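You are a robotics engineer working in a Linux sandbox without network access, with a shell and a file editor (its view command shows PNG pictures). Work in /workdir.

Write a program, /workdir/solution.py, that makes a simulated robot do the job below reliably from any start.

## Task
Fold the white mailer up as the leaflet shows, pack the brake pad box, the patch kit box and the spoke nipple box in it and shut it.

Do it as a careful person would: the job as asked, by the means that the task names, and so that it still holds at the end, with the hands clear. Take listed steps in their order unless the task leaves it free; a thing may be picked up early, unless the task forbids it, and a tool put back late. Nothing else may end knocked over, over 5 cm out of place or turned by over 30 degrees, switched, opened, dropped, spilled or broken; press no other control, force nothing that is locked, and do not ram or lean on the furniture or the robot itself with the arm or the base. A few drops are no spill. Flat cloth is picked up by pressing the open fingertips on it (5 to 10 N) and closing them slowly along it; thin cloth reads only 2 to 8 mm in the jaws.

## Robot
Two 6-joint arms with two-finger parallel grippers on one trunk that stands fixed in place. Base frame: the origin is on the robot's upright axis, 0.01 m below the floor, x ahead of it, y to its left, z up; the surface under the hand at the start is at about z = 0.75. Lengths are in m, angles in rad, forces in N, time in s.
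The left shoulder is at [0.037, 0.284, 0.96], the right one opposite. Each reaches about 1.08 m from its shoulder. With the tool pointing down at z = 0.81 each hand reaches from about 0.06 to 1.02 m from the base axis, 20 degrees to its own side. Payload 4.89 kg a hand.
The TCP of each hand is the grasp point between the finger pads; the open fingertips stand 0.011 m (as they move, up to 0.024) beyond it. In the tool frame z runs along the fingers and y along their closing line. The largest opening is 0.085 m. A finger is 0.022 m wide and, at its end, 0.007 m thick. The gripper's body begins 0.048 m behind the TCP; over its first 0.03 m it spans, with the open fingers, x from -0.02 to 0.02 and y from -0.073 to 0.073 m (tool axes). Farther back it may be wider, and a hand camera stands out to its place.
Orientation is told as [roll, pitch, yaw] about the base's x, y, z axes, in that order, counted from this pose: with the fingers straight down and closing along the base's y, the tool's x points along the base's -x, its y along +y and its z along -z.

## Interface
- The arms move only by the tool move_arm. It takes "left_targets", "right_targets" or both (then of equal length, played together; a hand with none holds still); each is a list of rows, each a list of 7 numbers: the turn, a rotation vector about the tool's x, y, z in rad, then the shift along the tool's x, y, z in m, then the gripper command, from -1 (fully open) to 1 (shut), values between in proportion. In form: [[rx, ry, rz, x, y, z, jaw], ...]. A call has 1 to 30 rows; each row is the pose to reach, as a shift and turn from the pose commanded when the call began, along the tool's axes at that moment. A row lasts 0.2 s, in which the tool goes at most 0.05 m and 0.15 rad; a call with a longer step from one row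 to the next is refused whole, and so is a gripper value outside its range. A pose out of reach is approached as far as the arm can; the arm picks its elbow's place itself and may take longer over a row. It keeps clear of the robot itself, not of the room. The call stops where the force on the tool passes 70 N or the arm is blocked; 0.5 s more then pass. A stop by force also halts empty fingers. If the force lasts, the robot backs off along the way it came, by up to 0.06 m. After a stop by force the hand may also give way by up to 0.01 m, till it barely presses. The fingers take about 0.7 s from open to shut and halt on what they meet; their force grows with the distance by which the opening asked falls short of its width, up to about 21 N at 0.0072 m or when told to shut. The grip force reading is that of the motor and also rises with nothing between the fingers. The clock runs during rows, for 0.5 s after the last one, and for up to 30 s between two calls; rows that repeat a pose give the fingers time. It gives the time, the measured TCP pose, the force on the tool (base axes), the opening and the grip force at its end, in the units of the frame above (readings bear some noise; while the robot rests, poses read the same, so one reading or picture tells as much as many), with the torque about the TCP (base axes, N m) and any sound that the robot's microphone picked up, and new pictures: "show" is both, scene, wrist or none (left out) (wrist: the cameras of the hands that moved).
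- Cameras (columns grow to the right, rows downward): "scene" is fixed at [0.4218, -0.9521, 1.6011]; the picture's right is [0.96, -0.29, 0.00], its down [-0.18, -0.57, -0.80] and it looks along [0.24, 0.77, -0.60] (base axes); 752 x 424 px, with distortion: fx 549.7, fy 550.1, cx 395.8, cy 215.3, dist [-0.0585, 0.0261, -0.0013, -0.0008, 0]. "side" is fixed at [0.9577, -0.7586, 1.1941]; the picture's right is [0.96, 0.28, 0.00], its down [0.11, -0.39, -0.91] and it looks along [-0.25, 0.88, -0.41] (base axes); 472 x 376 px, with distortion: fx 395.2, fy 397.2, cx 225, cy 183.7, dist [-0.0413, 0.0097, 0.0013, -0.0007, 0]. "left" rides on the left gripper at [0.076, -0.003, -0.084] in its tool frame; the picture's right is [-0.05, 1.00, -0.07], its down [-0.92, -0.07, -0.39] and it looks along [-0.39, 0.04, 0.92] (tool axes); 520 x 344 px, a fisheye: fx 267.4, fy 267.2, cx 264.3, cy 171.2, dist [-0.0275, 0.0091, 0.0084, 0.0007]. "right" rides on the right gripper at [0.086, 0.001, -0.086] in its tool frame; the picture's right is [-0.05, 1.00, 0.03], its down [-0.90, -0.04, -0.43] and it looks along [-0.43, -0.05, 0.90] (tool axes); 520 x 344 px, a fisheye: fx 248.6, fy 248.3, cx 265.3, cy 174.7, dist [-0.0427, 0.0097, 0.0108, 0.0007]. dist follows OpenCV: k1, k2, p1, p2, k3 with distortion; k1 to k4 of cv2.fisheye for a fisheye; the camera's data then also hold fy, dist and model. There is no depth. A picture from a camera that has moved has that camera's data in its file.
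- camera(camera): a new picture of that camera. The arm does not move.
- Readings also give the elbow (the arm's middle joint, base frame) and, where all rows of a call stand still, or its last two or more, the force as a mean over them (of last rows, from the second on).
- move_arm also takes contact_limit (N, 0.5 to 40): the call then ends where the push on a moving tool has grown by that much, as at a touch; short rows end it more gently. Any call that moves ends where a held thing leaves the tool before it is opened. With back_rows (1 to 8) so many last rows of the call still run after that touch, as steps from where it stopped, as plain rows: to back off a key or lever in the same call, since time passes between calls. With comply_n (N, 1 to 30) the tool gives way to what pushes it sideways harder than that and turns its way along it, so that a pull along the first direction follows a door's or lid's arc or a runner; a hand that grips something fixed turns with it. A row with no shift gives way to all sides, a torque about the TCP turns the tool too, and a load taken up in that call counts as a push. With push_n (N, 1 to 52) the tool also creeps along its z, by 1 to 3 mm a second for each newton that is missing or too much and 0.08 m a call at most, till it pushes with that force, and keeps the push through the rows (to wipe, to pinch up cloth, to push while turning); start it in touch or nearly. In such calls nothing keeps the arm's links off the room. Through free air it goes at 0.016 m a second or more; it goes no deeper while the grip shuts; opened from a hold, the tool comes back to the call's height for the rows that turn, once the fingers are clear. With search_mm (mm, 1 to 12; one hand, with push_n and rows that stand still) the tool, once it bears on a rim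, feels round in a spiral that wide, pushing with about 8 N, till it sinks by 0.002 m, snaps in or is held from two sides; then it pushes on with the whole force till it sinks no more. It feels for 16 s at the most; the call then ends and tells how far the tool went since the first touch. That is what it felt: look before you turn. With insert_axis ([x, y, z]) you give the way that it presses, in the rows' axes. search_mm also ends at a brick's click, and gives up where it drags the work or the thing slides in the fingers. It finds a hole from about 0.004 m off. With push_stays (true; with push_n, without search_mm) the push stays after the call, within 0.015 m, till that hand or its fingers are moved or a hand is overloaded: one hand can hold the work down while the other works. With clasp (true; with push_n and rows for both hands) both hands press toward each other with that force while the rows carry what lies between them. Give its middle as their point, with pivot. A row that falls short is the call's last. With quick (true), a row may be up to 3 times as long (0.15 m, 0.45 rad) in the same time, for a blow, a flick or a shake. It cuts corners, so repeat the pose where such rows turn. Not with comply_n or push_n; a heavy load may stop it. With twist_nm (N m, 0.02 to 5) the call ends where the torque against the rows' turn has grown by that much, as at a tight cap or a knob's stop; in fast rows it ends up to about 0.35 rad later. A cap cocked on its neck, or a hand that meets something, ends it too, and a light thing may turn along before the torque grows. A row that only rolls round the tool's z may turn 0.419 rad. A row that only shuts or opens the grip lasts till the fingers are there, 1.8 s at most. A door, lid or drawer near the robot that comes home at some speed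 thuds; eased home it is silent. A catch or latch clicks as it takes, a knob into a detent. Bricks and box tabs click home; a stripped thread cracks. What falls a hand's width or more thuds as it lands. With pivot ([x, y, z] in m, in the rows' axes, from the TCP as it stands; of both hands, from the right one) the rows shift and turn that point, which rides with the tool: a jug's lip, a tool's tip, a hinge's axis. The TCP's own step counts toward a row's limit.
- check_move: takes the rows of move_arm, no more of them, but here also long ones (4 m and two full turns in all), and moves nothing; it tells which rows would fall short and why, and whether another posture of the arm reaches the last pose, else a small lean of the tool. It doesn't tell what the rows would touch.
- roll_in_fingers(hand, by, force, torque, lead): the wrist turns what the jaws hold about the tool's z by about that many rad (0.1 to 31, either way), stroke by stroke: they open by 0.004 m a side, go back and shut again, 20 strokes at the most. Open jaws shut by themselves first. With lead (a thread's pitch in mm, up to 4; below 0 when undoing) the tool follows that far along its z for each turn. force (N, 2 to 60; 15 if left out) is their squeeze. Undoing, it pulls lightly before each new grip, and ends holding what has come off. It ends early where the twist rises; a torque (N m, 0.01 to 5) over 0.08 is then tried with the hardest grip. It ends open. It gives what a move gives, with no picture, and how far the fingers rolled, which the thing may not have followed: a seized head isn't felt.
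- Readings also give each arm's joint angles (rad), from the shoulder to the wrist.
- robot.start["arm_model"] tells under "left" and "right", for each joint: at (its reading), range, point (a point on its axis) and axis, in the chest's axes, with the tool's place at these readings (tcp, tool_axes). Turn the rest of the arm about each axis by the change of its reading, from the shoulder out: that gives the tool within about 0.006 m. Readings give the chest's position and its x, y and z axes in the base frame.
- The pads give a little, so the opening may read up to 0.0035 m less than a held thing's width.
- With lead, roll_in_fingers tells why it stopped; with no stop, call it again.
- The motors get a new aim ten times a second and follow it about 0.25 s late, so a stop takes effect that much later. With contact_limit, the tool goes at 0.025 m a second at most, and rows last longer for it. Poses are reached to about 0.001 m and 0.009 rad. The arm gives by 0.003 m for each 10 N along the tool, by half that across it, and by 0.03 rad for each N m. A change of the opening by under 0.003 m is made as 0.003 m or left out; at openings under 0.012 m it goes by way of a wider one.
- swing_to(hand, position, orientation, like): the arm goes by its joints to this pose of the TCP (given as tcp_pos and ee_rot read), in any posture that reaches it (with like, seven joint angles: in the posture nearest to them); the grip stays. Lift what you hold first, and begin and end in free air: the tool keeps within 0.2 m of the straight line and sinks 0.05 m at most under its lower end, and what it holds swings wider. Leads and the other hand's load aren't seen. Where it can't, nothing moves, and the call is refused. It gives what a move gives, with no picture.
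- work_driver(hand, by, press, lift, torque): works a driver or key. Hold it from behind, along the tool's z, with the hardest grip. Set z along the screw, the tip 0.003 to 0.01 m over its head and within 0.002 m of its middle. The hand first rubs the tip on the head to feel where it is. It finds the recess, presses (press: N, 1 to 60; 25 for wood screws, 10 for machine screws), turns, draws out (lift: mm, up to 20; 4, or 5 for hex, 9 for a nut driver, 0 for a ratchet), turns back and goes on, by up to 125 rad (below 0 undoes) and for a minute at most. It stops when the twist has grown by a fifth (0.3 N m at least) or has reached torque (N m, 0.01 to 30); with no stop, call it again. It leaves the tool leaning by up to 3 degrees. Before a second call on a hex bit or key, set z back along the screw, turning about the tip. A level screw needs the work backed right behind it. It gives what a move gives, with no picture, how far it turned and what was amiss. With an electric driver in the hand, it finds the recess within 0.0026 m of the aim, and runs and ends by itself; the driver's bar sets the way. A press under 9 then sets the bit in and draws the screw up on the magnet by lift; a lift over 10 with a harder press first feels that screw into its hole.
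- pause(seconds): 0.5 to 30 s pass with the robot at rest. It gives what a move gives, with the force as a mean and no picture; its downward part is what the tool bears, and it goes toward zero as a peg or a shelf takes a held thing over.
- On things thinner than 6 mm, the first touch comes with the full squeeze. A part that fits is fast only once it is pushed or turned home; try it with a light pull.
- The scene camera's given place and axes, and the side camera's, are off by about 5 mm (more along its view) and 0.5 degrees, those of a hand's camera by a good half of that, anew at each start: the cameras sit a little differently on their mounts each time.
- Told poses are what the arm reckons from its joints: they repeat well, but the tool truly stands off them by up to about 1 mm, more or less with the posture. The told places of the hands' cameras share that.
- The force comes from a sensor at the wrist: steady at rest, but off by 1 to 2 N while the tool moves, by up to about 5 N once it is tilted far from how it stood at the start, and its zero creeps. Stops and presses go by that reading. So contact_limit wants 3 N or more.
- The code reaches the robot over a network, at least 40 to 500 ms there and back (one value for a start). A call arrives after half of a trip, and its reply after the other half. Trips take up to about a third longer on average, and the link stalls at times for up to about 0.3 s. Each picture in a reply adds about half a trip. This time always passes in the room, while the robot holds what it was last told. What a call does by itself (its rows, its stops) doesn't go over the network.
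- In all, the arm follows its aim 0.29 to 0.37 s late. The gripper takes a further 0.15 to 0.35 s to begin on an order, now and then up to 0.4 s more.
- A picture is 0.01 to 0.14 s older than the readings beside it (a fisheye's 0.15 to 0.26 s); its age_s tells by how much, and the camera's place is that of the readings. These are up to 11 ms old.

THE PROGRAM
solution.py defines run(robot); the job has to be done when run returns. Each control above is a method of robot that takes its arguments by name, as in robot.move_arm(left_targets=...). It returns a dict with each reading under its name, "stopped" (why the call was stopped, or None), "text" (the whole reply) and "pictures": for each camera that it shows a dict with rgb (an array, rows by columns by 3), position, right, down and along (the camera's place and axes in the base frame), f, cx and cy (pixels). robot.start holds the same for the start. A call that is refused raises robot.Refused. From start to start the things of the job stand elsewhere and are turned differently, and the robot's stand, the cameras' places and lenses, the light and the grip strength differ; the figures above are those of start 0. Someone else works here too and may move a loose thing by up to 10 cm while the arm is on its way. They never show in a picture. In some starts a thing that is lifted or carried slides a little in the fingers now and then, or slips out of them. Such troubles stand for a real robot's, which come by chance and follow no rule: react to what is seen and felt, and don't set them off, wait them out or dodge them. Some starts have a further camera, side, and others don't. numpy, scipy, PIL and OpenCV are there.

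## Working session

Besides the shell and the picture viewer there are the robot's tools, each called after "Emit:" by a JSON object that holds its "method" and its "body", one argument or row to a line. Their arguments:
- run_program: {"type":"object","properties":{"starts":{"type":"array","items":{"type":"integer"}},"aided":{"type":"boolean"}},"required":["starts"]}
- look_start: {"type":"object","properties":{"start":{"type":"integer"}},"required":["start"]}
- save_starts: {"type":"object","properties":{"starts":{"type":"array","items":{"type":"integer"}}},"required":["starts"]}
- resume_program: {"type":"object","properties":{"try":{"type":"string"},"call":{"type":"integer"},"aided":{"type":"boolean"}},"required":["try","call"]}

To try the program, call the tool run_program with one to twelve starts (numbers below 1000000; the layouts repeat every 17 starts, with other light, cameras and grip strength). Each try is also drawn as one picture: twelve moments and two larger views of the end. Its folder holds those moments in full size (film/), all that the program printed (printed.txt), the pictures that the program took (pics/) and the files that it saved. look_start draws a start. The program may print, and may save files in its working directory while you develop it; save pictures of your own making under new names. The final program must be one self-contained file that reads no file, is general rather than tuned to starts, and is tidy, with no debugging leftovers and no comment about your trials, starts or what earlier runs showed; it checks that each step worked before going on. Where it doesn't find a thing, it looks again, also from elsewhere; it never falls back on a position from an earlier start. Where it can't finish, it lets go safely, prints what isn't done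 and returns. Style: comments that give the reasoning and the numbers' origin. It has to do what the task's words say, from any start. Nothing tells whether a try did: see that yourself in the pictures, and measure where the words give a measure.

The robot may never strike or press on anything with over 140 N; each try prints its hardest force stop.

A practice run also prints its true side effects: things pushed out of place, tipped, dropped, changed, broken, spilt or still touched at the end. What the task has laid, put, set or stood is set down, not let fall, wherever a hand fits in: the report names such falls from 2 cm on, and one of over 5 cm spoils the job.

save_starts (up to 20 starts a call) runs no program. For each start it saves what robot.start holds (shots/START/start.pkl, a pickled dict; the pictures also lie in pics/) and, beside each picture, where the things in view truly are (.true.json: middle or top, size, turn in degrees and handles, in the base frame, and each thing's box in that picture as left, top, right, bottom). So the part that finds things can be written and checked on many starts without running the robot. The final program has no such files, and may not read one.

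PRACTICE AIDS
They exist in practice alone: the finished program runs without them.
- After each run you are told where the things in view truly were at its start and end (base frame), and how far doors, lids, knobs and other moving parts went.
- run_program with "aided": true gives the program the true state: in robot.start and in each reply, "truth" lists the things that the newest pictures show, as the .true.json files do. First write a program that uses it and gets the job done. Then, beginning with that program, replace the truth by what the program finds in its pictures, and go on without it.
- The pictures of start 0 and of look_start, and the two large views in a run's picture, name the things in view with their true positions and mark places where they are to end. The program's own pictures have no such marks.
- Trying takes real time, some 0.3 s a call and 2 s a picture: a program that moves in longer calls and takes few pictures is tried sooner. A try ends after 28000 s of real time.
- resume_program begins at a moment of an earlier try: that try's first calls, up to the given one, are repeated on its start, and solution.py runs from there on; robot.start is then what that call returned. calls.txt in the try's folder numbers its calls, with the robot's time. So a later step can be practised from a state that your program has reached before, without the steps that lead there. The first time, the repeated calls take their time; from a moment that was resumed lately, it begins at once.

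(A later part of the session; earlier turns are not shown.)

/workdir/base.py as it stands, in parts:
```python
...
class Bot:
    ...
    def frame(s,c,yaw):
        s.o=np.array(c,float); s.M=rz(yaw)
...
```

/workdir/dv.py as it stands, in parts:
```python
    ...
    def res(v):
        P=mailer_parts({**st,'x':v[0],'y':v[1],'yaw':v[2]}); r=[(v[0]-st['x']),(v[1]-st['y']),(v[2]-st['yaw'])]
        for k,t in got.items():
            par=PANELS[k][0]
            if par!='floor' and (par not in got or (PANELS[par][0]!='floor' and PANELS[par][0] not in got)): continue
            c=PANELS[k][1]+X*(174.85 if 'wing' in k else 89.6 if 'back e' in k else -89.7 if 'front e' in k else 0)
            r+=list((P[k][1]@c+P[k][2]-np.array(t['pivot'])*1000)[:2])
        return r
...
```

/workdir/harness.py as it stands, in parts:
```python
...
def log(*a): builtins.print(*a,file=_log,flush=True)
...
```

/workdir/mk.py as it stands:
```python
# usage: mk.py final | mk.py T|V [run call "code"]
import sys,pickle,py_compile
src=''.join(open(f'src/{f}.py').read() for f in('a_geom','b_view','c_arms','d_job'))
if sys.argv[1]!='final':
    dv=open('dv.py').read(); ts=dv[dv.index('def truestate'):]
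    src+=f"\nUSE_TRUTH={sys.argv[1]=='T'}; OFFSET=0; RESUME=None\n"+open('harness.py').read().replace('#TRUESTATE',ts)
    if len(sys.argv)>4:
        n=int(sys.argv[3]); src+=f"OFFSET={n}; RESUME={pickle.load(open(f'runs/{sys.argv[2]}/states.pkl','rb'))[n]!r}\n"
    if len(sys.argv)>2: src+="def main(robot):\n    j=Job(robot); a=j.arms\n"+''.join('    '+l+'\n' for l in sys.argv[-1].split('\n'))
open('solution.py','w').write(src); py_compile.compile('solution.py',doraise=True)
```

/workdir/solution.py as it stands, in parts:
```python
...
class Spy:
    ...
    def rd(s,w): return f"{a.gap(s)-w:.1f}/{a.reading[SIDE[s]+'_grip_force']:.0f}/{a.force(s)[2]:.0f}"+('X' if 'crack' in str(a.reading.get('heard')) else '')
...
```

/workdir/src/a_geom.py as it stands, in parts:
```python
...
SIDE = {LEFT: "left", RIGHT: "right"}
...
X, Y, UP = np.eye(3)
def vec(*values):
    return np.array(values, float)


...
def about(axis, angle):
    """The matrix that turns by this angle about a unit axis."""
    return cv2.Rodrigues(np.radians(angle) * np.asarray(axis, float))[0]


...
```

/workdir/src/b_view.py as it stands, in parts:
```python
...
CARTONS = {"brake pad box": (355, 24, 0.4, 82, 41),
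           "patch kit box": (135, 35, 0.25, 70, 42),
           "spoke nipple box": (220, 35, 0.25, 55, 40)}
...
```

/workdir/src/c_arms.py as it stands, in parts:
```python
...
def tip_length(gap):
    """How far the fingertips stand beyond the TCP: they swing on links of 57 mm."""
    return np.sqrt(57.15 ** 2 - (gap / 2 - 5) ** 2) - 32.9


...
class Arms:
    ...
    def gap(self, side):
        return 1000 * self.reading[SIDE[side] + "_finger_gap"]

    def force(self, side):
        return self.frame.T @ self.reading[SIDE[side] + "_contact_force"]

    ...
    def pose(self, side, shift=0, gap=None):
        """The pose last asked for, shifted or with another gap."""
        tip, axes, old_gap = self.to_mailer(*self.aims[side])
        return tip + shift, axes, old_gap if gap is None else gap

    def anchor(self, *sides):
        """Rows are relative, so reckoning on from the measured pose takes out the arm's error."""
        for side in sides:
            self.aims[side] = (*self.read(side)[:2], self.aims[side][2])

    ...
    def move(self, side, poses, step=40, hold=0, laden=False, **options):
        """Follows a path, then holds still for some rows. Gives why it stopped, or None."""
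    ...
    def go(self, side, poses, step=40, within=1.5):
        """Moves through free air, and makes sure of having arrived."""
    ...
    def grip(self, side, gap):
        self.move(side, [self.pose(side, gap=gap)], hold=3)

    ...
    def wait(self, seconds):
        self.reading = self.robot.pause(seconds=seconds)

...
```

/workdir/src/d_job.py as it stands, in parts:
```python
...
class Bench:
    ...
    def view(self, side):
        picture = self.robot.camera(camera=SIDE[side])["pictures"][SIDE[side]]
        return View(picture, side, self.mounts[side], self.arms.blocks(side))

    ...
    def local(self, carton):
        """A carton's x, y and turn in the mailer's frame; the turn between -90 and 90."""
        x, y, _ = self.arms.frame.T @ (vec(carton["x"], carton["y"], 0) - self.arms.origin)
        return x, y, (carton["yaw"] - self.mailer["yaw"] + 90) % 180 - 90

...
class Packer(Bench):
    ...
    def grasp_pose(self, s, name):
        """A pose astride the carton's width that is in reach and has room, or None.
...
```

Emit:
{"method": "run_program", "body": {
  "starts": [6,12],
  "aided": true
}}

```text
start 6: the program ran to its end; ended at 784 s after 387 calls; force stops 0; side effects: pad box broken; patch box broken; nipple box broken; picture: runs/041_start6/film.png
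truly, at the start (base frame, m): white mailer middle [0.734, 0.07, 0.74], turned -107.0 degrees; brake pad box middle [0.689, 0.392, 0.747], turned -142.0 degrees; white mailer inside top [0.738, 0.069, 0.742], turned -107.0 degrees; patch kit box middle [0.754, -0.305, 0.747], turned -79.0 degrees; spoke nipple box middle [0.828, -0.284, 0.747], turned -69.0 degrees; white mailer front wall middle [0.649, 0.096, 0.74], turned to 0.0 degrees (shut 90.0, open 0.0); white mailer left front ear middle [0.684, 0.206, 0.74], turned to -0.0 degrees (shut 90.0, open 0.0); white mailer right front ear middle [0.617, -0.014, 0.74], turned to -0.0 degrees (shut 90.0, open 0.0); white mailer left outer wall middle [0.771, 0.191, 0.74], turned to -0.0 degrees (shut 90.0, open 0.0); white mailer left wall top middle [0.781, 0.225, 0.74], turned to 0.0 degrees (shut 90.0, open 0.0); white mailer right inner wall middle [0.677, -0.118, 0.74], turned to 0.0 degrees (shut 90.0, open 0.0); white mailer left inner wall middle [0.791, 0.259, 0.74], turned to 0.0 degrees (shut 90.0, open 0.0); white mailer right wall top middle [0.687, -0.085, 0.74], turned to 0.0 degrees (shut 90.0, open 0.0); white mailer right outer wall middle [0.698, -0.05, 0.74], turned to -0.0 degrees (shut 90.0, open 0.0); white mailer left back ear middle [0.852, 0.155, 0.74], turned to 0.0 degrees (shut 90.0, open 0.0); white mailer back wall middle [0.82, 0.045, 0.74], turned to -0.0 degrees (shut 90.0, open 0.0)
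truly, at the end (base frame, m): white mailer middle [0.734, 0.07, 0.74], turned -107.0 degrees; brake pad box middle [0.683, 0.402, 0.747], turned -148.0 degrees; white mailer inside top [0.738, 0.069, 0.742], turned -107.0 degrees; patch kit box middle [0.751, -0.304, 0.747], turned -77.0 degrees; spoke nipple box middle [0.827, -0.285, 0.747], turned -69.0 degrees; white mailer left inner wall middle [0.791, 0.259, 0.74], turned to 0.0 degrees (shut 90.0, open 0.0); white mailer left front ear middle [0.684, 0.206, 0.74], turned to -0.0 degrees (shut 90.0, open 0.0); white mailer right lid wing middle [0.873, -0.082, 0.74], turned to 0.0 degrees (shut 90.0, open 0.0); white mailer left wall top middle [0.781, 0.225, 0.74], turned to 0.0 degrees (shut 90.0, open 0.0); white mailer right back ear middle [0.785, -0.065, 0.74], turned to 0.0 degrees (shut 90.0, open 0.0); white mailer right inner wall middle [0.677, -0.118, 0.74], turned to 0.0 degrees (shut 90.0, open 0.0); white mailer left outer wall middle [0.771, 0.191, 0.74], turned to -0.0 degrees (shut 90.0, open 0.0); white mailer right wall top middle [0.687, -0.085, 0.74], turned to 0.0 degrees (shut 90.0, open 0.0); white mailer right outer wall middle [0.698, -0.05, 0.74], turned to -0.0 degrees (shut 90.0, open 0.0); orange t-shirt middle [0.956, -0.531, 0.769], its own corners (two of the hem, then the upper outer ends) [[0.879, -0.509, 0.74], [0.944, -0.56, 0.743], [0.942, -0.617, 0.74], [0.903, -0.441, 0.74]], the middle of its top edge [1.054, -0.558, 0.748], 18% lying open; white mailer front wall middle [0.649, 0.096, 0.74], turned to 0.0 degrees (shut 90.0, open 0.0)
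truly, parts that move: white mailer front wall turns from 90 (shut) to 0 (open) degrees: 0 at the start, 0 to 0 on the way, 0 at the end; white mailer left front ear turns from 90 (shut) to 0 (open) degrees: -0 at the start, -0 to -0 on the way, -0 at the end; white mailer right front ear turns from 90 (shut) to 0 (open) degrees: -0 at the start, -0 to -0 on the way, -0 at the end; white mailer left outer wall turns from 90 (shut) to 0 (open) degrees: -0 at the start, -0 to -0 on the way, -0 at the end; white mailer left wall top turns from 90 (shut) to 0 (open) degrees: 0 at the start, 0 to 0 on the way, 0 at the end; white mailer right inner wall turns from 90 (shut) to 0 (open) degrees: 0 at the start, 0 to 0 on the way, 0 at the end; white mailer left inner wall turns from 90 (shut) to 0 (open) degrees: 0 at the start, 0 to 0 on the way, 0 at the end; white mailer right wall top turns from 90 (shut) to 0 (open) degrees: 0 at the start, 0 to 0 on the way, 0 at the end

start 12: the program ran to its end; ended at 743 s after 458 calls; force stops 0; side effects: pad box broken; patch box broken; nipple box broken; picture: runs/041_start12/film.png
truly, at the start (base frame, m): white mailer middle [0.605, -0.047, 0.75], turned -55.0 degrees; brake pad box middle [0.591, 0.289, 0.756], turned -69.0 degrees; white mailer inside top [0.608, -0.045, 0.752], turned -55.0 degrees; patch kit box middle [0.621, -0.3, 0.757], turned -94.0 degrees; spoke nipple box middle [0.767, -0.333, 0.757], turned -90.0 degrees; white mailer left inner wall middle [0.492, 0.115, 0.75], turned to 0.0 degrees (shut 90.0, open 0.0); white mailer left wall top middle [0.512, 0.086, 0.75], turned to 0.0 degrees (shut 90.0, open 0.0); white mailer left back ear middle [0.611, 0.097,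 0.75], turned to 0.0 degrees (shut 90.0, open 0.0); white mailer left outer wall middle [0.533, 0.056, 0.75], turned to -0.0 degrees (shut 90.0, open 0.0); white mailer left lid wing middle [0.689, 0.141, 0.75], turned to 0.0 degrees (shut 90.0, open 0.0); white mailer right inner wall middle [0.717, -0.209, 0.75], turned to 0.0 degrees (shut 90.0, open 0.0); white mailer right front ear middle [0.598, -0.192, 0.75], turned to -0.0 degrees (shut 90.0, open 0.0); white mailer left front ear middle [0.467, -0.003, 0.75], turned to -0.0 degrees (shut 90.0, open 0.0); white mailer right wall top middle [0.697, -0.18, 0.75], turned to 0.0 degrees (shut 90.0, open 0.0); white mailer right outer wall middle [0.676, -0.151, 0.75], turned to -0.0 degrees (shut 90.0, open 0.0); white mailer back wall middle [0.678, 0.004, 0.75], turned to -0.0 degrees (shut 90.0, open 0.0)
truly, at the end (base frame, m): white mailer middle [0.605, -0.047, 0.75], turned -55.0 degrees; brake pad box middle [0.596, 0.29, 0.756], turned -68.0 degrees; white mailer inside top [0.608, -0.045, 0.752], turned -55.0 degrees; patch kit box middle [0.618, -0.302, 0.757], turned -94.0 degrees; spoke nipple box middle [0.76, -0.334, 0.757], turned -91.0 degrees; white mailer right inner wall middle [0.717, -0.209, 0.75], turned to 0.0 degrees (shut 90.0, open 0.0); white mailer right wall top middle [0.697, -0.18, 0.75], turned to 0.0 degrees (shut 90.0, open 0.0); white mailer left lid wing middle [0.689, 0.141, 0.75], turned to 0.0 degrees (shut 90.0, open 0.0); white mailer left back ear middle [0.611, 0.097, 0.75], turned to 0.0 degrees (shut 90.0, open 0.0); white mailer right outer wall middle [0.676, -0.151, 0.75], turned to -0.0 degrees (shut 90.0, open 0.0); white mailer left inner wall middle [0.492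, 0.115, 0.75], turned to 0.0 degrees (shut 90.0, open 0.0); white mailer right front ear middle [0.598, -0.192, 0.75], turned to -0.0 degrees (shut 90.0, open 0.0); white mailer left wall top middle [0.512, 0.086, 0.75], turned to 0.0 degrees (shut 90.0, open 0.0); white mailer left outer wall middle [0.533, 0.056, 0.75], turned to -0.0 degrees (shut 90.0, open 0.0); white mailer right back ear middle [0.742, -0.092, 0.75], turned to 0.0 degrees (shut 90.0, open 0.0); orange t-shirt middle [0.888, -0.579, 0.779], its own corners (two of the hem, then the upper outer ends) [[0.809, -0.562, 0.751], [0.878, -0.608, 0.754], [0.88, -0.665, 0.75], [0.828, -0.493, 0.75]], the middle of its top edge [0.987, -0.599, 0.758], 18% lying open
truly, parts that move: white mailer left inner wall turns from 90 (shut) to 0 (open) degrees: 0 at the start, 0 to 0 on the way, 0 at the end; white mailer left wall top turns from 90 (shut) to 0 (open) degrees: 0 at the start, 0 to 0 on the way, 0 at the end; white mailer left back ear turns from 90 (shut) to 0 (open) degrees: 0 at the start, 0 to 0 on the way, 0 at the end; white mailer left outer wall turns from 90 (shut) to 0 (open) degrees: -0 at the start, -0 to -0 on the way, -0 at the end; white mailer left lid wing turns from 90 (shut) to 0 (open) degrees: 0 at the start, 0 to 0 on the way, 0 at the end; white mailer right inner wall turns from 90 (shut) to 0 (open) degrees: 0 at the start, 0 to 0 on the way, 0 at the end; white mailer right front ear turns from 90 (shut) to 0 (open) degrees: -0 at the start, -0 to -0 on the way, -0 at the end; white mailer left front ear turns from 90 (shut) to 0 (open) degrees: -0 at the start, -0 to -0 on the way, -0 at the end
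```

```bash
cd /workdir && for r in runs/041*; do echo == $r; grep PROBE $r/log.txt | cut -c1-330; cat $r/printed.txt; done
```

```text
== runs/041_start12
PROBE H  6 3 3 [6.1/1/-0s]w35.0 [-1.1/3/-0s]w34.2 [4.2/1/0s]w33.9 | [1.0/2/1Xs]w36.4 10 8 [0.8/2/1s]w31.9 3 [7.3/1/1s]w30.3 | 7 4 [7.5/0/0s]w34.7 4 4 4 |
PROBE S  7 6 7 4 7 5 | 7 8 8 3 3 6 | [7.8/0/0s]w36.7 5 6 [7.3/1/0s]w34.2 [-0.6/3/0s]w33.9 5 |
PROBE R  11 11 12 9 13 10 | 11 13 11 10 9 11 | 10 10 10 9 10 10 |
PROBE N  [-1.9/0/-0s]w37.5 [1.7/2/-0Xs]w35.9 4 5 8 5 | 9 8 [-2.5/0/-0s]w33.6 2 5 [7.8/0/0s]w29.1 | [2.2/1/0Xs]w35.6 4 4 3 4 4 |
PROBE T  13 14 15 11 15 10 | 16 19 19 10 10 18 | 16 11 15 18 11 10 |
PROBE L  1 1 1 0 1 0 | 2 2 2 0 0 0 | 1 0 0 2 1 0 |
== runs/041_start6
PROBE H  6 4 5 [-1.5/0/-0s]w29.8 [7.1/1/0s]w26.0 | 10 [-1.5/0/1s]w29.4 [8.1/0/0s]w22.3 | [-1.9/0/0Xs]w33.5 [8.0/1/1s]w29.4 11 |
PROBE S  6 7 [-0.9/0/0Xs]w34.7 8 [5.3/2/-1s]w23.9 | 9 8 | 8 7 [7.1/1/1s]w23.5 |
PROBE R  12 [8.2/0/0s]w42.1 14 12 12 | 13 14 | 13 13 19 |
PROBE N  6 [-1.2/1/-1]w41.2 6 7 [8.0/0/-1s]w22.3 | [-1.7/0/-0Xs]w34.7 [6.3/2/0s]w25.1 | 6 [-1.8/0/0s]w27.0 [8.1/0/0s]w21.1 |
PROBE T  12 13 22 17 | 21 22 | 21 24 |
PROBE L  2 2 3 1 | 3 2 | 2 2 |
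```

```bash
cd /workdir
cat x0.txt > x6.txt && cat >> x6.txt <<'EOF'
def pure(s,g):
    tip,ax,g0=a.pose(s); a.move(s,[(tip+(tip_length(g)-tip_length(g0))*ax[:,2],ax,g)],hold=1,laden=True)
def refind(s,w):
    while w>20:
        w-=.6; pure(s,w+4); pure(s,w)
        if a.reading[SIDE[s]+'_grip_force']>.9: return a.gap(s)+.3
    return w
STEPS=dict(T=(-.1,-3.2),A=(.4,-2.7),B=(1.0,-2.1),U=(-3.2,),L=(-1.1,)); res={v:'' for v in STEPS}; rng=np.random.default_rng(1)
for n,s in zip(CARTONS,(1,-1,-1)):
    p=j.grasp_pose(s,n); w=j.cartons[n]['width']; a.go(s,[(p[0]+90*UP,*p[1:])]); j.view(s); a.go(s,[(p[0]+28*UP,*p[1:])]); a.wait(3)
    def place():
        t=T[n]; j.cartons[n].update(x=t['centre'][0]*1000,y=t['centre'][1]*1000,yaw=t['yaw']); x,y,turn=j.local(j.cartons[n]); return vec(x,y,0),turn
    _,t0=place(); p=j.grasp_pose(s,n); a.go(s,[(p[0]+28*UP,*p[1:])]); a.go(s,[(p[0]+3*UP,*p[1:])],step=5); res['T']+=f' w{w:.1f}'
    for v in 'TTTTAAAAAAUUUUBBBBLLLL':
        if w<26: break
        P,t1=place(); R=about(UP,(t1-t0+90)%180-90+rng.uniform(-1,1))@p[1]; P=P+rng.uniform(-.7,.7)*R[:,1]+7*UP
        a.heard=''; a.move(s,[(P,R,w+4)],hold=1); a.anchor(s)
        for d in STEPS[v]: pure(s,w+d)
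        f=a.reading[SIDE[s]+'_grip_force']; st=a.reading['stopped']
        bad=a.heard or st or (f<1 and a.gap(s)<w-1.3) or a.gap(s)<w-1.9 or a.gap(s)>w+2
        res[v]+=(f" [{rd(s,w)}{'s'*bool(st)}]" if bad else f' {a.gap(s)-w:.1f}/{f:.0f}')
        if bad: w=refind(s,w+.5); res[v]+=f'w{w:.1f}'
        a.heard=''; pure(s,w+4); res[v]+='!'*bool(a.heard)
    a.grip(s,w+12); a.go(s,[a.pose(s,90*UP)])
    for v in res: res[v]+=' |'
for v in res: log('PROBE',v,res[v])
EOF
python3 mk.py T "$(cat x6.txt)"
```

```text
(no output)
```

Emit:
{"method": "run_program", "body": {
  "starts": [6,12,10],
  "aided": true
}}

```text
start 6: the program ran to its end; ended at 826 s after 428 calls; force stops 0; side effects: pad box broken; patch box broken; nipple box broken; picture: runs/042_start6/film.png
truly, at the start (base frame, m): white mailer middle [0.734, 0.07, 0.74], turned -107.0 degrees; brake pad box middle [0.689, 0.392, 0.747], turned -142.0 degrees; white mailer inside top [0.738, 0.069, 0.742], turned -107.0 degrees; patch kit box middle [0.754, -0.305, 0.747], turned -79.0 degrees; spoke nipple box middle [0.828, -0.284, 0.747], turned -69.0 degrees; white mailer front wall middle [0.649, 0.096, 0.74], turned to 0.0 degrees (shut 90.0, open 0.0); white mailer left front ear middle [0.684, 0.206, 0.74], turned to -0.0 degrees (shut 90.0, open 0.0); white mailer right front ear middle [0.617, -0.014, 0.74], turned to -0.0 degrees (shut 90.0, open 0.0); white mailer left outer wall middle [0.771, 0.191, 0.74], turned to -0.0 degrees (shut 90.0, open 0.0); white mailer left wall top middle [0.781, 0.225, 0.74], turned to 0.0 degrees (shut 90.0, open 0.0); white mailer right inner wall middle [0.677, -0.118, 0.74], turned to 0.0 degrees (shut 90.0, open 0.0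); white mailer left inner wall middle [0.791, 0.259, 0.74], turned to 0.0 degrees (shut 90.0, open 0.0); white mailer right wall top middle [0.687, -0.085, 0.74], turned to 0.0 degrees (shut 90.0, open 0.0); white mailer right outer wall middle [0.698, -0.05, 0.74], turned to -0.0 degrees (shut 90.0, open 0.0); white mailer left back ear middle [0.852, 0.155, 0.74], turned to 0.0 degrees (shut 90.0, open 0.0); white mailer back wall middle [0.82, 0.045, 0.74], turned to -0.0 degrees (shut 90.0, open 0.0)
truly, at the end (base frame, m): white mailer middle [0.734, 0.07, 0.74], turned -107.0 degrees; brake pad box middle [0.686, 0.398, 0.747], turned -144.0 degrees; white mailer inside top [0.738, 0.069, 0.742], turned -107.0 degrees; patch kit box middle [0.752, -0.304, 0.747], turned -74.0 degrees; spoke nipple box middle [0.825, -0.286, 0.747], turned -69.0 degrees; white mailer left inner wall middle [0.791, 0.259, 0.74], turned to 0.0 degrees (shut 90.0, open 0.0); white mailer left front ear middle [0.684, 0.206, 0.74], turned to -0.0 degrees (shut 90.0, open 0.0); white mailer left wall top middle [0.781, 0.225, 0.74], turned to 0.0 degrees (shut 90.0, open 0.0); white mailer right lid wing middle [0.873, -0.082, 0.74], turned to 0.0 degrees (shut 90.0, open 0.0); white mailer right inner wall middle [0.677, -0.118, 0.74], turned to 0.0 degrees (shut 90.0, open 0.0); white mailer right back ear middle [0.785, -0.065, 0.74], turned to 0.0 degrees (shut 90.0, open 0.0); white mailer left outer wall middle [0.771, 0.191, 0.74], turned to -0.0 degrees (shut 90.0, open 0.0); white mailer right wall top middle [0.687, -0.085, 0.74], turned to 0.0 degrees (shut 90.0, open 0.0); white mailer right outer wall middle [0.698, -0.05, 0.74], turned to -0.0 degrees (shut 90.0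, open 0.0); orange t-shirt middle [0.956, -0.531, 0.769], its own corners (two of the hem, then the upper outer ends) [[0.879, -0.509, 0.74], [0.944, -0.56, 0.743], [0.942, -0.617, 0.74], [0.903, -0.441, 0.74]], the middle of its top edge [1.054, -0.558, 0.748], 18% lying open; white mailer left back ear middle [0.852, 0.155, 0.74], turned to 0.0 degrees (shut 90.0, open 0.0)
truly, parts that move: white mailer front wall turns from 90 (shut) to 0 (open) degrees: 0 at the start, 0 to 0 on the way, 0 at the end; white mailer left front ear turns from 90 (shut) to 0 (open) degrees: -0 at the start, -0 to -0 on the way, -0 at the end; white mailer right front ear turns from 90 (shut) to 0 (open) degrees: -0 at the start, -0 to -0 on the way, -0 at the end; white mailer left outer wall turns from 90 (shut) to 0 (open) degrees: -0 at the start, -0 to -0 on the way, -0 at the end; white mailer left wall top turns from 90 (shut) to 0 (open) degrees: 0 at the start, 0 to 0 on the way, 0 at the end; white mailer right inner wall turns from 90 (shut) to 0 (open) degrees: 0 at the start, 0 to 0 on the way, 0 at the end; white mailer left inner wall turns from 90 (shut) to 0 (open) degrees: 0 at the start, 0 to 0 on the way, 0 at the end; white mailer right wall top turns from 90 (shut) to 0 (open) degrees: 0 at the start, 0 to 0 on the way, 0 at the end

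start 12: the program ran to its end; ended at 428 s after 294 calls; force stops 0; side effects: none; picture: runs/042_start12/film.png
truly, at the start (base frame, m): white mailer middle [0.605, -0.047, 0.75], turned -55.0 degrees; brake pad box middle [0.591, 0.289, 0.756], turned -69.0 degrees; white mailer inside top [0.608, -0.045, 0.752], turned -55.0 degrees; patch kit box middle [0.621, -0.3, 0.757], turned -94.0 degrees; spoke nipple box middle [0.767, -0.333, 0.757], turned -90.0 degrees; white mailer left inner wall middle [0.492, 0.115, 0.75], turned to 0.0 degrees (shut 90.0, open 0.0); white mailer left wall top middle [0.512, 0.086, 0.75], turned to 0.0 degrees (shut 90.0, open 0.0); white mailer left back ear middle [0.611, 0.097, 0.75], turned to 0.0 degrees (shut 90.0, open 0.0); white mailer left outer wall middle [0.533, 0.056, 0.75], turned to -0.0 degrees (shut 90.0, open 0.0); white mailer left lid wing middle [0.689, 0.141, 0.75], turned to 0.0 degrees (shut 90.0, open 0.0); white mailer right inner wall middle [0.717, -0.209, 0.75], turned to 0.0 degrees (shut 90.0, open 0.0); white mailer right front ear middle [0.598, -0.192, 0.75], turned to -0.0 degrees (shut 90.0, open 0.0); white mailer left front ear middle [0.467, -0.003, 0.75], turned to -0.0 degrees (shut 90.0, open 0.0); white mailer right wall top middle [0.697, -0.18, 0.75], turned to 0.0 degrees (shut 90.0, open 0.0); white mailer right outer wall middle [0.676, -0.151, 0.75], turned to -0.0 degrees (shut 90.0, open 0.0); white mailer back wall middle [0.678, 0.004, 0.75], turned to -0.0 degrees (shut 90.0, open 0.0)
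truly, at the end (base frame, m): white mailer middle [0.605, -0.047, 0.75], turned -55.0 degrees; brake pad box middle [0.593, 0.289, 0.756], turned -70.0 degrees; white mailer inside top [0.608, -0.045, 0.752], turned -55.0 degrees; patch kit box middle [0.619, -0.299, 0.757], turned -92.0 degrees; spoke nipple box middle [0.773, -0.331, 0.757], turned -90.0 degrees; white mailer right inner wall middle [0.717, -0.209, 0.75], turned to 0.0 degrees (shut 90.0, open 0.0); white mailer right wall top middle [0.697, -0.18, 0.75], turned to 0.0 degrees (shut 90.0, open 0.0); white mailer left lid wing middle [0.689, 0.141, 0.75], turned to 0.0 degrees (shut 90.0, open 0.0); white mailer left back ear middle [0.611, 0.097, 0.75], turned to 0.0 degrees (shut 90.0, open 0.0); white mailer left inner wall middle [0.492, 0.115, 0.75], turned to 0.0 degrees (shut 90.0, open 0.0); white mailer right outer wall middle [0.676, -0.151, 0.75], turned to -0.0 degrees (shut 90.0, open 0.0); white mailer left wall top middle [0.512, 0.086, 0.75], turned to 0.0 degrees (shut 90.0, open 0.0); white mailer right front ear middle [0.598, -0.192, 0.75], turned to -0.0 degrees (shut 90.0, open 0.0); white mailer left outer wall middle [0.533, 0.056, 0.75], turned to -0.0 degrees (shut 90.0, open 0.0); white mailer right back ear middle [0.742, -0.092, 0.75], turned to 0.0 degrees (shut 90.0, open 0.0); orange t-shirt middle [0.888, -0.579, 0.779], its own corners (two of the hem, then the upper outer ends) [[0.809, -0.562, 0.751], [0.878, -0.608, 0.754], [0.88, -0.665, 0.75], [0.828, -0.493, 0.75]], the middle of its top edge [0.987, -0.599, 0.758], 18% lying open
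truly, parts that move: white mailer left inner wall turns from 90 (shut) to 0 (open) degrees: 0 at the start, 0 to 0 on the way, 0 at the end; white mailer left wall top turns from 90 (shut) to 0 (open) degrees: 0 at the start, 0 to 0 on the way, 0 at the end; white mailer left back ear turns from 90 (shut) to 0 (open) degrees: 0 at the start, 0 to 0 on the way, 0 at the end; white mailer left outer wall turns from 90 (shut) to 0 (open) degrees: -0 at the start, -0 to -0 on the way, -0 at the end; white mailer left lid wing turns from 90 (shut) to 0 (open) degrees: 0 at the start, 0 to 0 on the way, 0 at the end; white mailer right inner wall turns from 90 (shut) to 0 (open) degrees: 0 at the start, 0 to 0 on the way, 0 at the end; white mailer right front ear turns from 90 (shut) to 0 (open) degrees: -0 at the start, -0 to -0 on the way, -0 at the end; white mailer left front ear turns from 90 (shut) to 0 (open) degrees: -0 at the start, -0 to -0 on the way, -0 at the end

start 10: the program ran to its end; ended at 733 s after 483 calls; force stops 0; side effects: pad box broken; patch box broken; nipple box broken; picture: runs/042_start10/film.png
truly, at the start (base frame, m): white mailer middle [0.377, 0.022, 0.742], turned -54.0 degrees; brake pad box middle [0.361, 0.431, 0.749], turned -29.0 degrees; white mailer inside top [0.38, 0.024, 0.744], turned -54.0 degrees; patch kit box middle [0.435, -0.257, 0.749], turned -90.0 degrees; spoke nipple box middle [0.528, -0.222, 0.749], turned -95.0 degrees; white mailer tuck flap middle [0.588, 0.174, 0.742], turned to -0.0 degrees (shut 90.0, open 0.0); white mailer left lid wing middle [0.458, 0.211, 0.742], turned to 0.0 degrees (shut 90.0, open 0.0); white mailer lid middle [0.52, 0.125, 0.742], turned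 to -0.0 degrees (shut 90.0, open 0.0); orange t-shirt middle [0.664, -0.486, 0.771], its own corners (two of the hem, then the upper outer ends) [[0.586, -0.468, 0.742], [0.654, -0.515, 0.745], [0.655, -0.572, 0.742], [0.606, -0.399, 0.742]], the middle of its top edge [0.763, -0.507, 0.75], 18% lying open; white mailer left back ear middle [0.381, 0.167, 0.742], turned to 0.0 degrees (shut 90.0, open 0.0); white mailer back wall middle [0.449, 0.074, 0.742], turned to -0.0 degrees (shut 90.0, open 0.0); white mailer right lid wing middle [0.582, 0.04, 0.742], turned to 0.0 degrees (shut 90.0, open 0.0); white mailer right inner wall middle [0.492, -0.138, 0.742], turned to 0.0 degrees (shut 90.0, open 0.0); white mailer right wall top middle [0.472, -0.109, 0.742], turned to 0.0 degrees (shut 90.0, open 0.0); white mailer right back ear middle [0.515, -0.02, 0.742], turned to 0.0 degrees (shut 90.0, open 0.0); mailer leaflet middle [0.832, 0.045, 0.873], turned -102.0 degrees
truly, at the end (base frame, m): white mailer middle [0.377, 0.022, 0.742], turned -54.0 degrees; brake pad box middle [0.361, 0.43, 0.749], turned -29.0 degrees; white mailer inside top [0.38, 0.024, 0.744], turned -54.0 degrees; patch kit box middle [0.43, -0.257, 0.749], turned -90.0 degrees; spoke nipple box middle [0.526, -0.221, 0.749], turned -94.0 degrees; white mailer right inner wall middle [0.492, -0.138, 0.742], turned to 0.0 degrees (shut 90.0, open 0.0); white mailer right wall top middle [0.472, -0.109, 0.742], turned to 0.0 degrees (shut 90.0, open 0.0); white mailer right outer wall middle [0.451, -0.08, 0.742], turned to -0.0 degrees (shut 90.0, open 0.0); white mailer right front ear middle [0.373, -0.123, 0.742], turned to -0.0 degrees (shut 90.0, open 0.0); white mailer right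 back ear middle [0.515, -0.02, 0.742], turned to 0.0 degrees (shut 90.0, open 0.0); white mailer left lid wing middle [0.458, 0.211, 0.742], turned to 0.0 degrees (shut 90.0, open 0.0); white mailer left back ear middle [0.381, 0.167, 0.742], turned to 0.0 degrees (shut 90.0, open 0.0); white mailer left inner wall middle [0.261, 0.182, 0.742], turned to 0.0 degrees (shut 90.0, open 0.0); white mailer right lid wing middle [0.582, 0.04, 0.742], turned to 0.0 degrees (shut 90.0, open 0.0); orange t-shirt middle [0.664, -0.486, 0.771], its own corners (two of the hem, then the upper outer ends) [[0.586, -0.468, 0.742], [0.654, -0.515, 0.745], [0.655, -0.572, 0.742], [0.606, -0.399, 0.742]], the middle of its top edge [0.763, -0.507, 0.75], 18% lying open; white mailer left wall top middle [0.282, 0.153, 0.742], turned to -0.0 degrees (shut 90.0, open 0.0)
truly, parts that move: white mailer tuck flap turns from 90 (shut) to 0 (open) degrees: -0 at the start, -0 to -0 on the way, -0 at the end; white mailer left lid wing turns from 90 (shut) to 0 (open) degrees: 0 at the start, 0 to 0 on the way, 0 at the end; white mailer lid turns from 90 (shut) to 0 (open) degrees: -0 at the start, -0 to -0 on the way, -0 at the end; white mailer left back ear turns from 90 (shut) to 0 (open) degrees: 0 at the start, 0 to 0 on the way, 0 at the end; white mailer back wall turns from 90 (shut) to 0 (open) degrees: -0 at the start, -0 to -0 on the way, -0 at the end; white mailer right lid wing turns from 90 (shut) to 0 (open) degrees: 0 at the start, 0 to 0 on the way, 0 at the end; white mailer right inner wall turns from 90 (shut) to 0 (open) degrees: 0 at the start, 0 to 0 on the way, 0 at the end; white mailer right wall top turns from 90 (shut) to 0 (open) degrees: 0 at the start,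 0 to 0 on the way, 0 at the end
```

```bash
cd /workdir && for r in runs/042*; do echo == $r; grep PROBE $r/log.txt | cut -c1-330; cat $r/printed.txt; done
```

```text
== runs/042_start10
PROBE T  w43.0 [-3.3/5/0]w40.3 [-2.8/7/1X]w38.6 [-3.0/7/0]w36.8 [-2.5/8/1]w35.4 | w45.0 [-3.4/6/2]w42.7 [-3.0/7/0X]w40.8 [-2.7/7/0]w39.2 [-2.5/8/0]w37.6 | w40.0 [-2.7/6/1]w37.8 [-2.7/6/0X]w35.9 [-2.7/8/0]w34.3 [-2.2/9/0]w33.0 |
PROBE A  [7.0/1/0s]w31.9 -1.1/11 -0.6/8 [-2.7/0/-0s]w30.0 -1.1/7 -1.1/7 | -1.1/9 -1.7/8 -1.1/8 -1.1/8 -1.7/7 -1.7/7 | [-1.4/2/-0s]w30.0 -1.6/11 -1.1/8 -1.1/8 -1.1/8 -1.1/8 |
PROBE B  | -1.1/5 -1.1/6 [-1.6/0/-0s]w26.0 [8.0/0/-0s]w22.7 | |
PROBE U  -1.6/12 -1.6/9 -1.1/8 [-4.1/0/-0s]w21.9 | [-3.3/1/-1s]w34.3 -1.6/10 -1.6/9 -1.6/8 | -1.6/12 -1.6/9 [6.5/1/-1s]w22.7 |
PROBE L  | | |
== runs/042_start12
PROBE T  w40.0 -0.8/12 -0.5/19 -0.8/15 -0.8/16 | w41.0 -1.0/18 -1.0/18 -0.7/16 -1.0/14 | w39.0 -0.9/18 -0.6/18 -0.9/15 -0.6/15 |
PROBE A  -0.8/9 -1.1/29 -1.9/3 -1.6/1 -1.9/5 -1.6/2 | -0.7/10 -0.7/15 -0.7/10 -0.7/15 -0.7/9 -0.7/13 | -0.1/15 -0.6/10 -0.9/16 -0.6/10 -0.6/15 -0.6/9 |
PROBE B  -1.6/3 -1.6/1 [-1.6/0/-0]w38.4 -0.3/4 | [-2.6/0/-0]w39.2 -0.8/8 -0.8/7 -0.8/7 | -0.6/9 -0.6/8 -0.6/7 -0.6/7 |
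PROBE U  -1.9/5 -1.9/6 -1.6/7 -1.9/7 | -0.7/13 -0.7/14 -0.7/13 -0.7/14 | -0.6/12 -0.6/13 -0.6/14 -0.6/14 |
PROBE L  0.0/4 -0.3/1 -0.3/4 -0.3/2 | -0.8/3 -0.3/1 -0.3/0 -0.3/0 | -0.1/3 -0.1/2 -0.1/4 -0.1/2 |
== runs/042_start6
PROBE T  w43.0 -1.2/11 -1.2/15 -1.2/11 -1.5/16 | w42.0 [-2.0/14/2]w41.2 [-2.5/3/1Xs]w39.0 -1.5/18 -0.9/15 | w40.0 -1.3/16 -1.3/12 [-2.8/0/0Xs]w37.2 -0.9/16 |
PROBE A  -1.2/11 -1.2/10 -1.2/8 -0.5/10 -1.2/14 -1.2/11 | -0.9/11 -0.6/11 -0.9/10 -0.9/9 -0.9/9 -0.9/8 | -0.9/11 -1.5/6 [-1.9/7/1]w36.0 -0.7/11 -0.7/10 -0.7/17 |
PROBE B  -0.6/12 -0.3/10 -0.3/8 -0.3/9 | [-1.5/0/1]w29.4 -0.6/11 -0.6/10 -0.6/9 | -1.5/45 [-2.4/0/-0]w27.6 [5.6/1/0s]w23.9 |
PROBE U  -1.5/16 -1.5/12 -1.5/11 [-2.7/0/0Xs]w35.0 | -1.5/14 -0.9/10 [6.3/0/1s]w37.2 [-2.5/5/1]w35.6 | [-2.5/6/6]w32.8 -0.9/18 -0.9/22 -0.9/13 |
PROBE L  -0.3/5 -0.3/7 0.3/3 -0.3/6 | -0.3/4 -0.3/2 -0.3/6 -0.3/2 | |
```

```bash
cd /workdir
cat x0.txt > x7.txt && cat >> x7.txt <<'EOF'
rng=np.random.default_rng(1)
for n,s in zip(CARTONS,(1,-1,-1)):
    p=j.grasp_pose(s,n); w=j.cartons[n]['width']; a.go(s,[(p[0]+90*UP,*p[1:])]); j.view(s); a.go(s,[(p[0]+28*UP,*p[1:])]); a.wait(3); z0=a.force(s)[2]
    def place():
        t=T[n]; j.cartons[n].update(x=t['centre'][0]*1000,y=t['centre'][1]*1000,yaw=t['yaw']); x,y,turn=j.local(j.cartons[n]); return vec(x,y,0),turn
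    _,t0=place(); p=j.grasp_pose(s,n); a.go(s,[(p[0]+28*UP,*p[1:])]); a.go(s,[(p[0]+3*UP,*p[1:])],step=5)
    for rep in range(4):
        P,t1=place(); R=about(UP,(t1-t0+90)%180-90+rng.uniform(-1,1))@p[1]; P=P+rng.uniform(-.7,.7)*R[:,1]+6*UP+rng.uniform(-2,2)*R[:,0]*(1,1,0)
        a.heard=''; a.move(s,[(P,R,w+8)],hold=1); a.anchor(s); g=w+rng.uniform(-.1,.2); o=[]
        while g>w-3:
            st=a.move(s,[a.pose(s,gap=g+4.5)]*3+[a.pose(s,gap=g)],hold=2); f=a.reading[SIDE[s]+'_grip_force']; o.append(f"{f:.1f}"+'s'*bool(st))
            if f>=2: break
            g-=.25
        rel=lambda: a.frame.T@(np.array(T[n]['centre'])*1000-a.origin)-a.tip(s)
        r0=rel(); m=f'{g-w:.2f}>{a.gap(s)-w:.1f}'; a.move(s,[a.pose(s,15*UP)],hold=1,laden=True); a.wait(1); wt=z0-a.force(s)[2]
        a.move(s,[a.pose(s,25*UP),a.pose(s),a.pose(s,25*Y*s),a.pose(s)],step=25,hold=8,laden=True); r1=rel(); f2=a.reading[SIDE[s]+'_grip_force']; tilt=T[n]['tilt']
        if rep==0:
            a.move(s,[a.pose(s,-14*UP)],hold=1); a.move(s,[a.pose(s,-3*UP)],step=.5); m+=f' push {a.force(s)[2]-z0:.1f} z{a.tip(s)[2]:.1f}'
        else: a.move(s,[a.pose(s,-14.5*UP)],step=5)
        a.grip(s,w+8); log('PROBE',n[:5],*o,m,f'wt{wt:.1f} slip{r1-r0} tilt{tilt:.0f} f{f2:.1f}',a.heard)
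    a.grip(s,w+12); a.go(s,[a.pose(s,90*UP)])
EOF
python3 mk.py T "$(cat x7.txt)"
```

```text
(no output)
```

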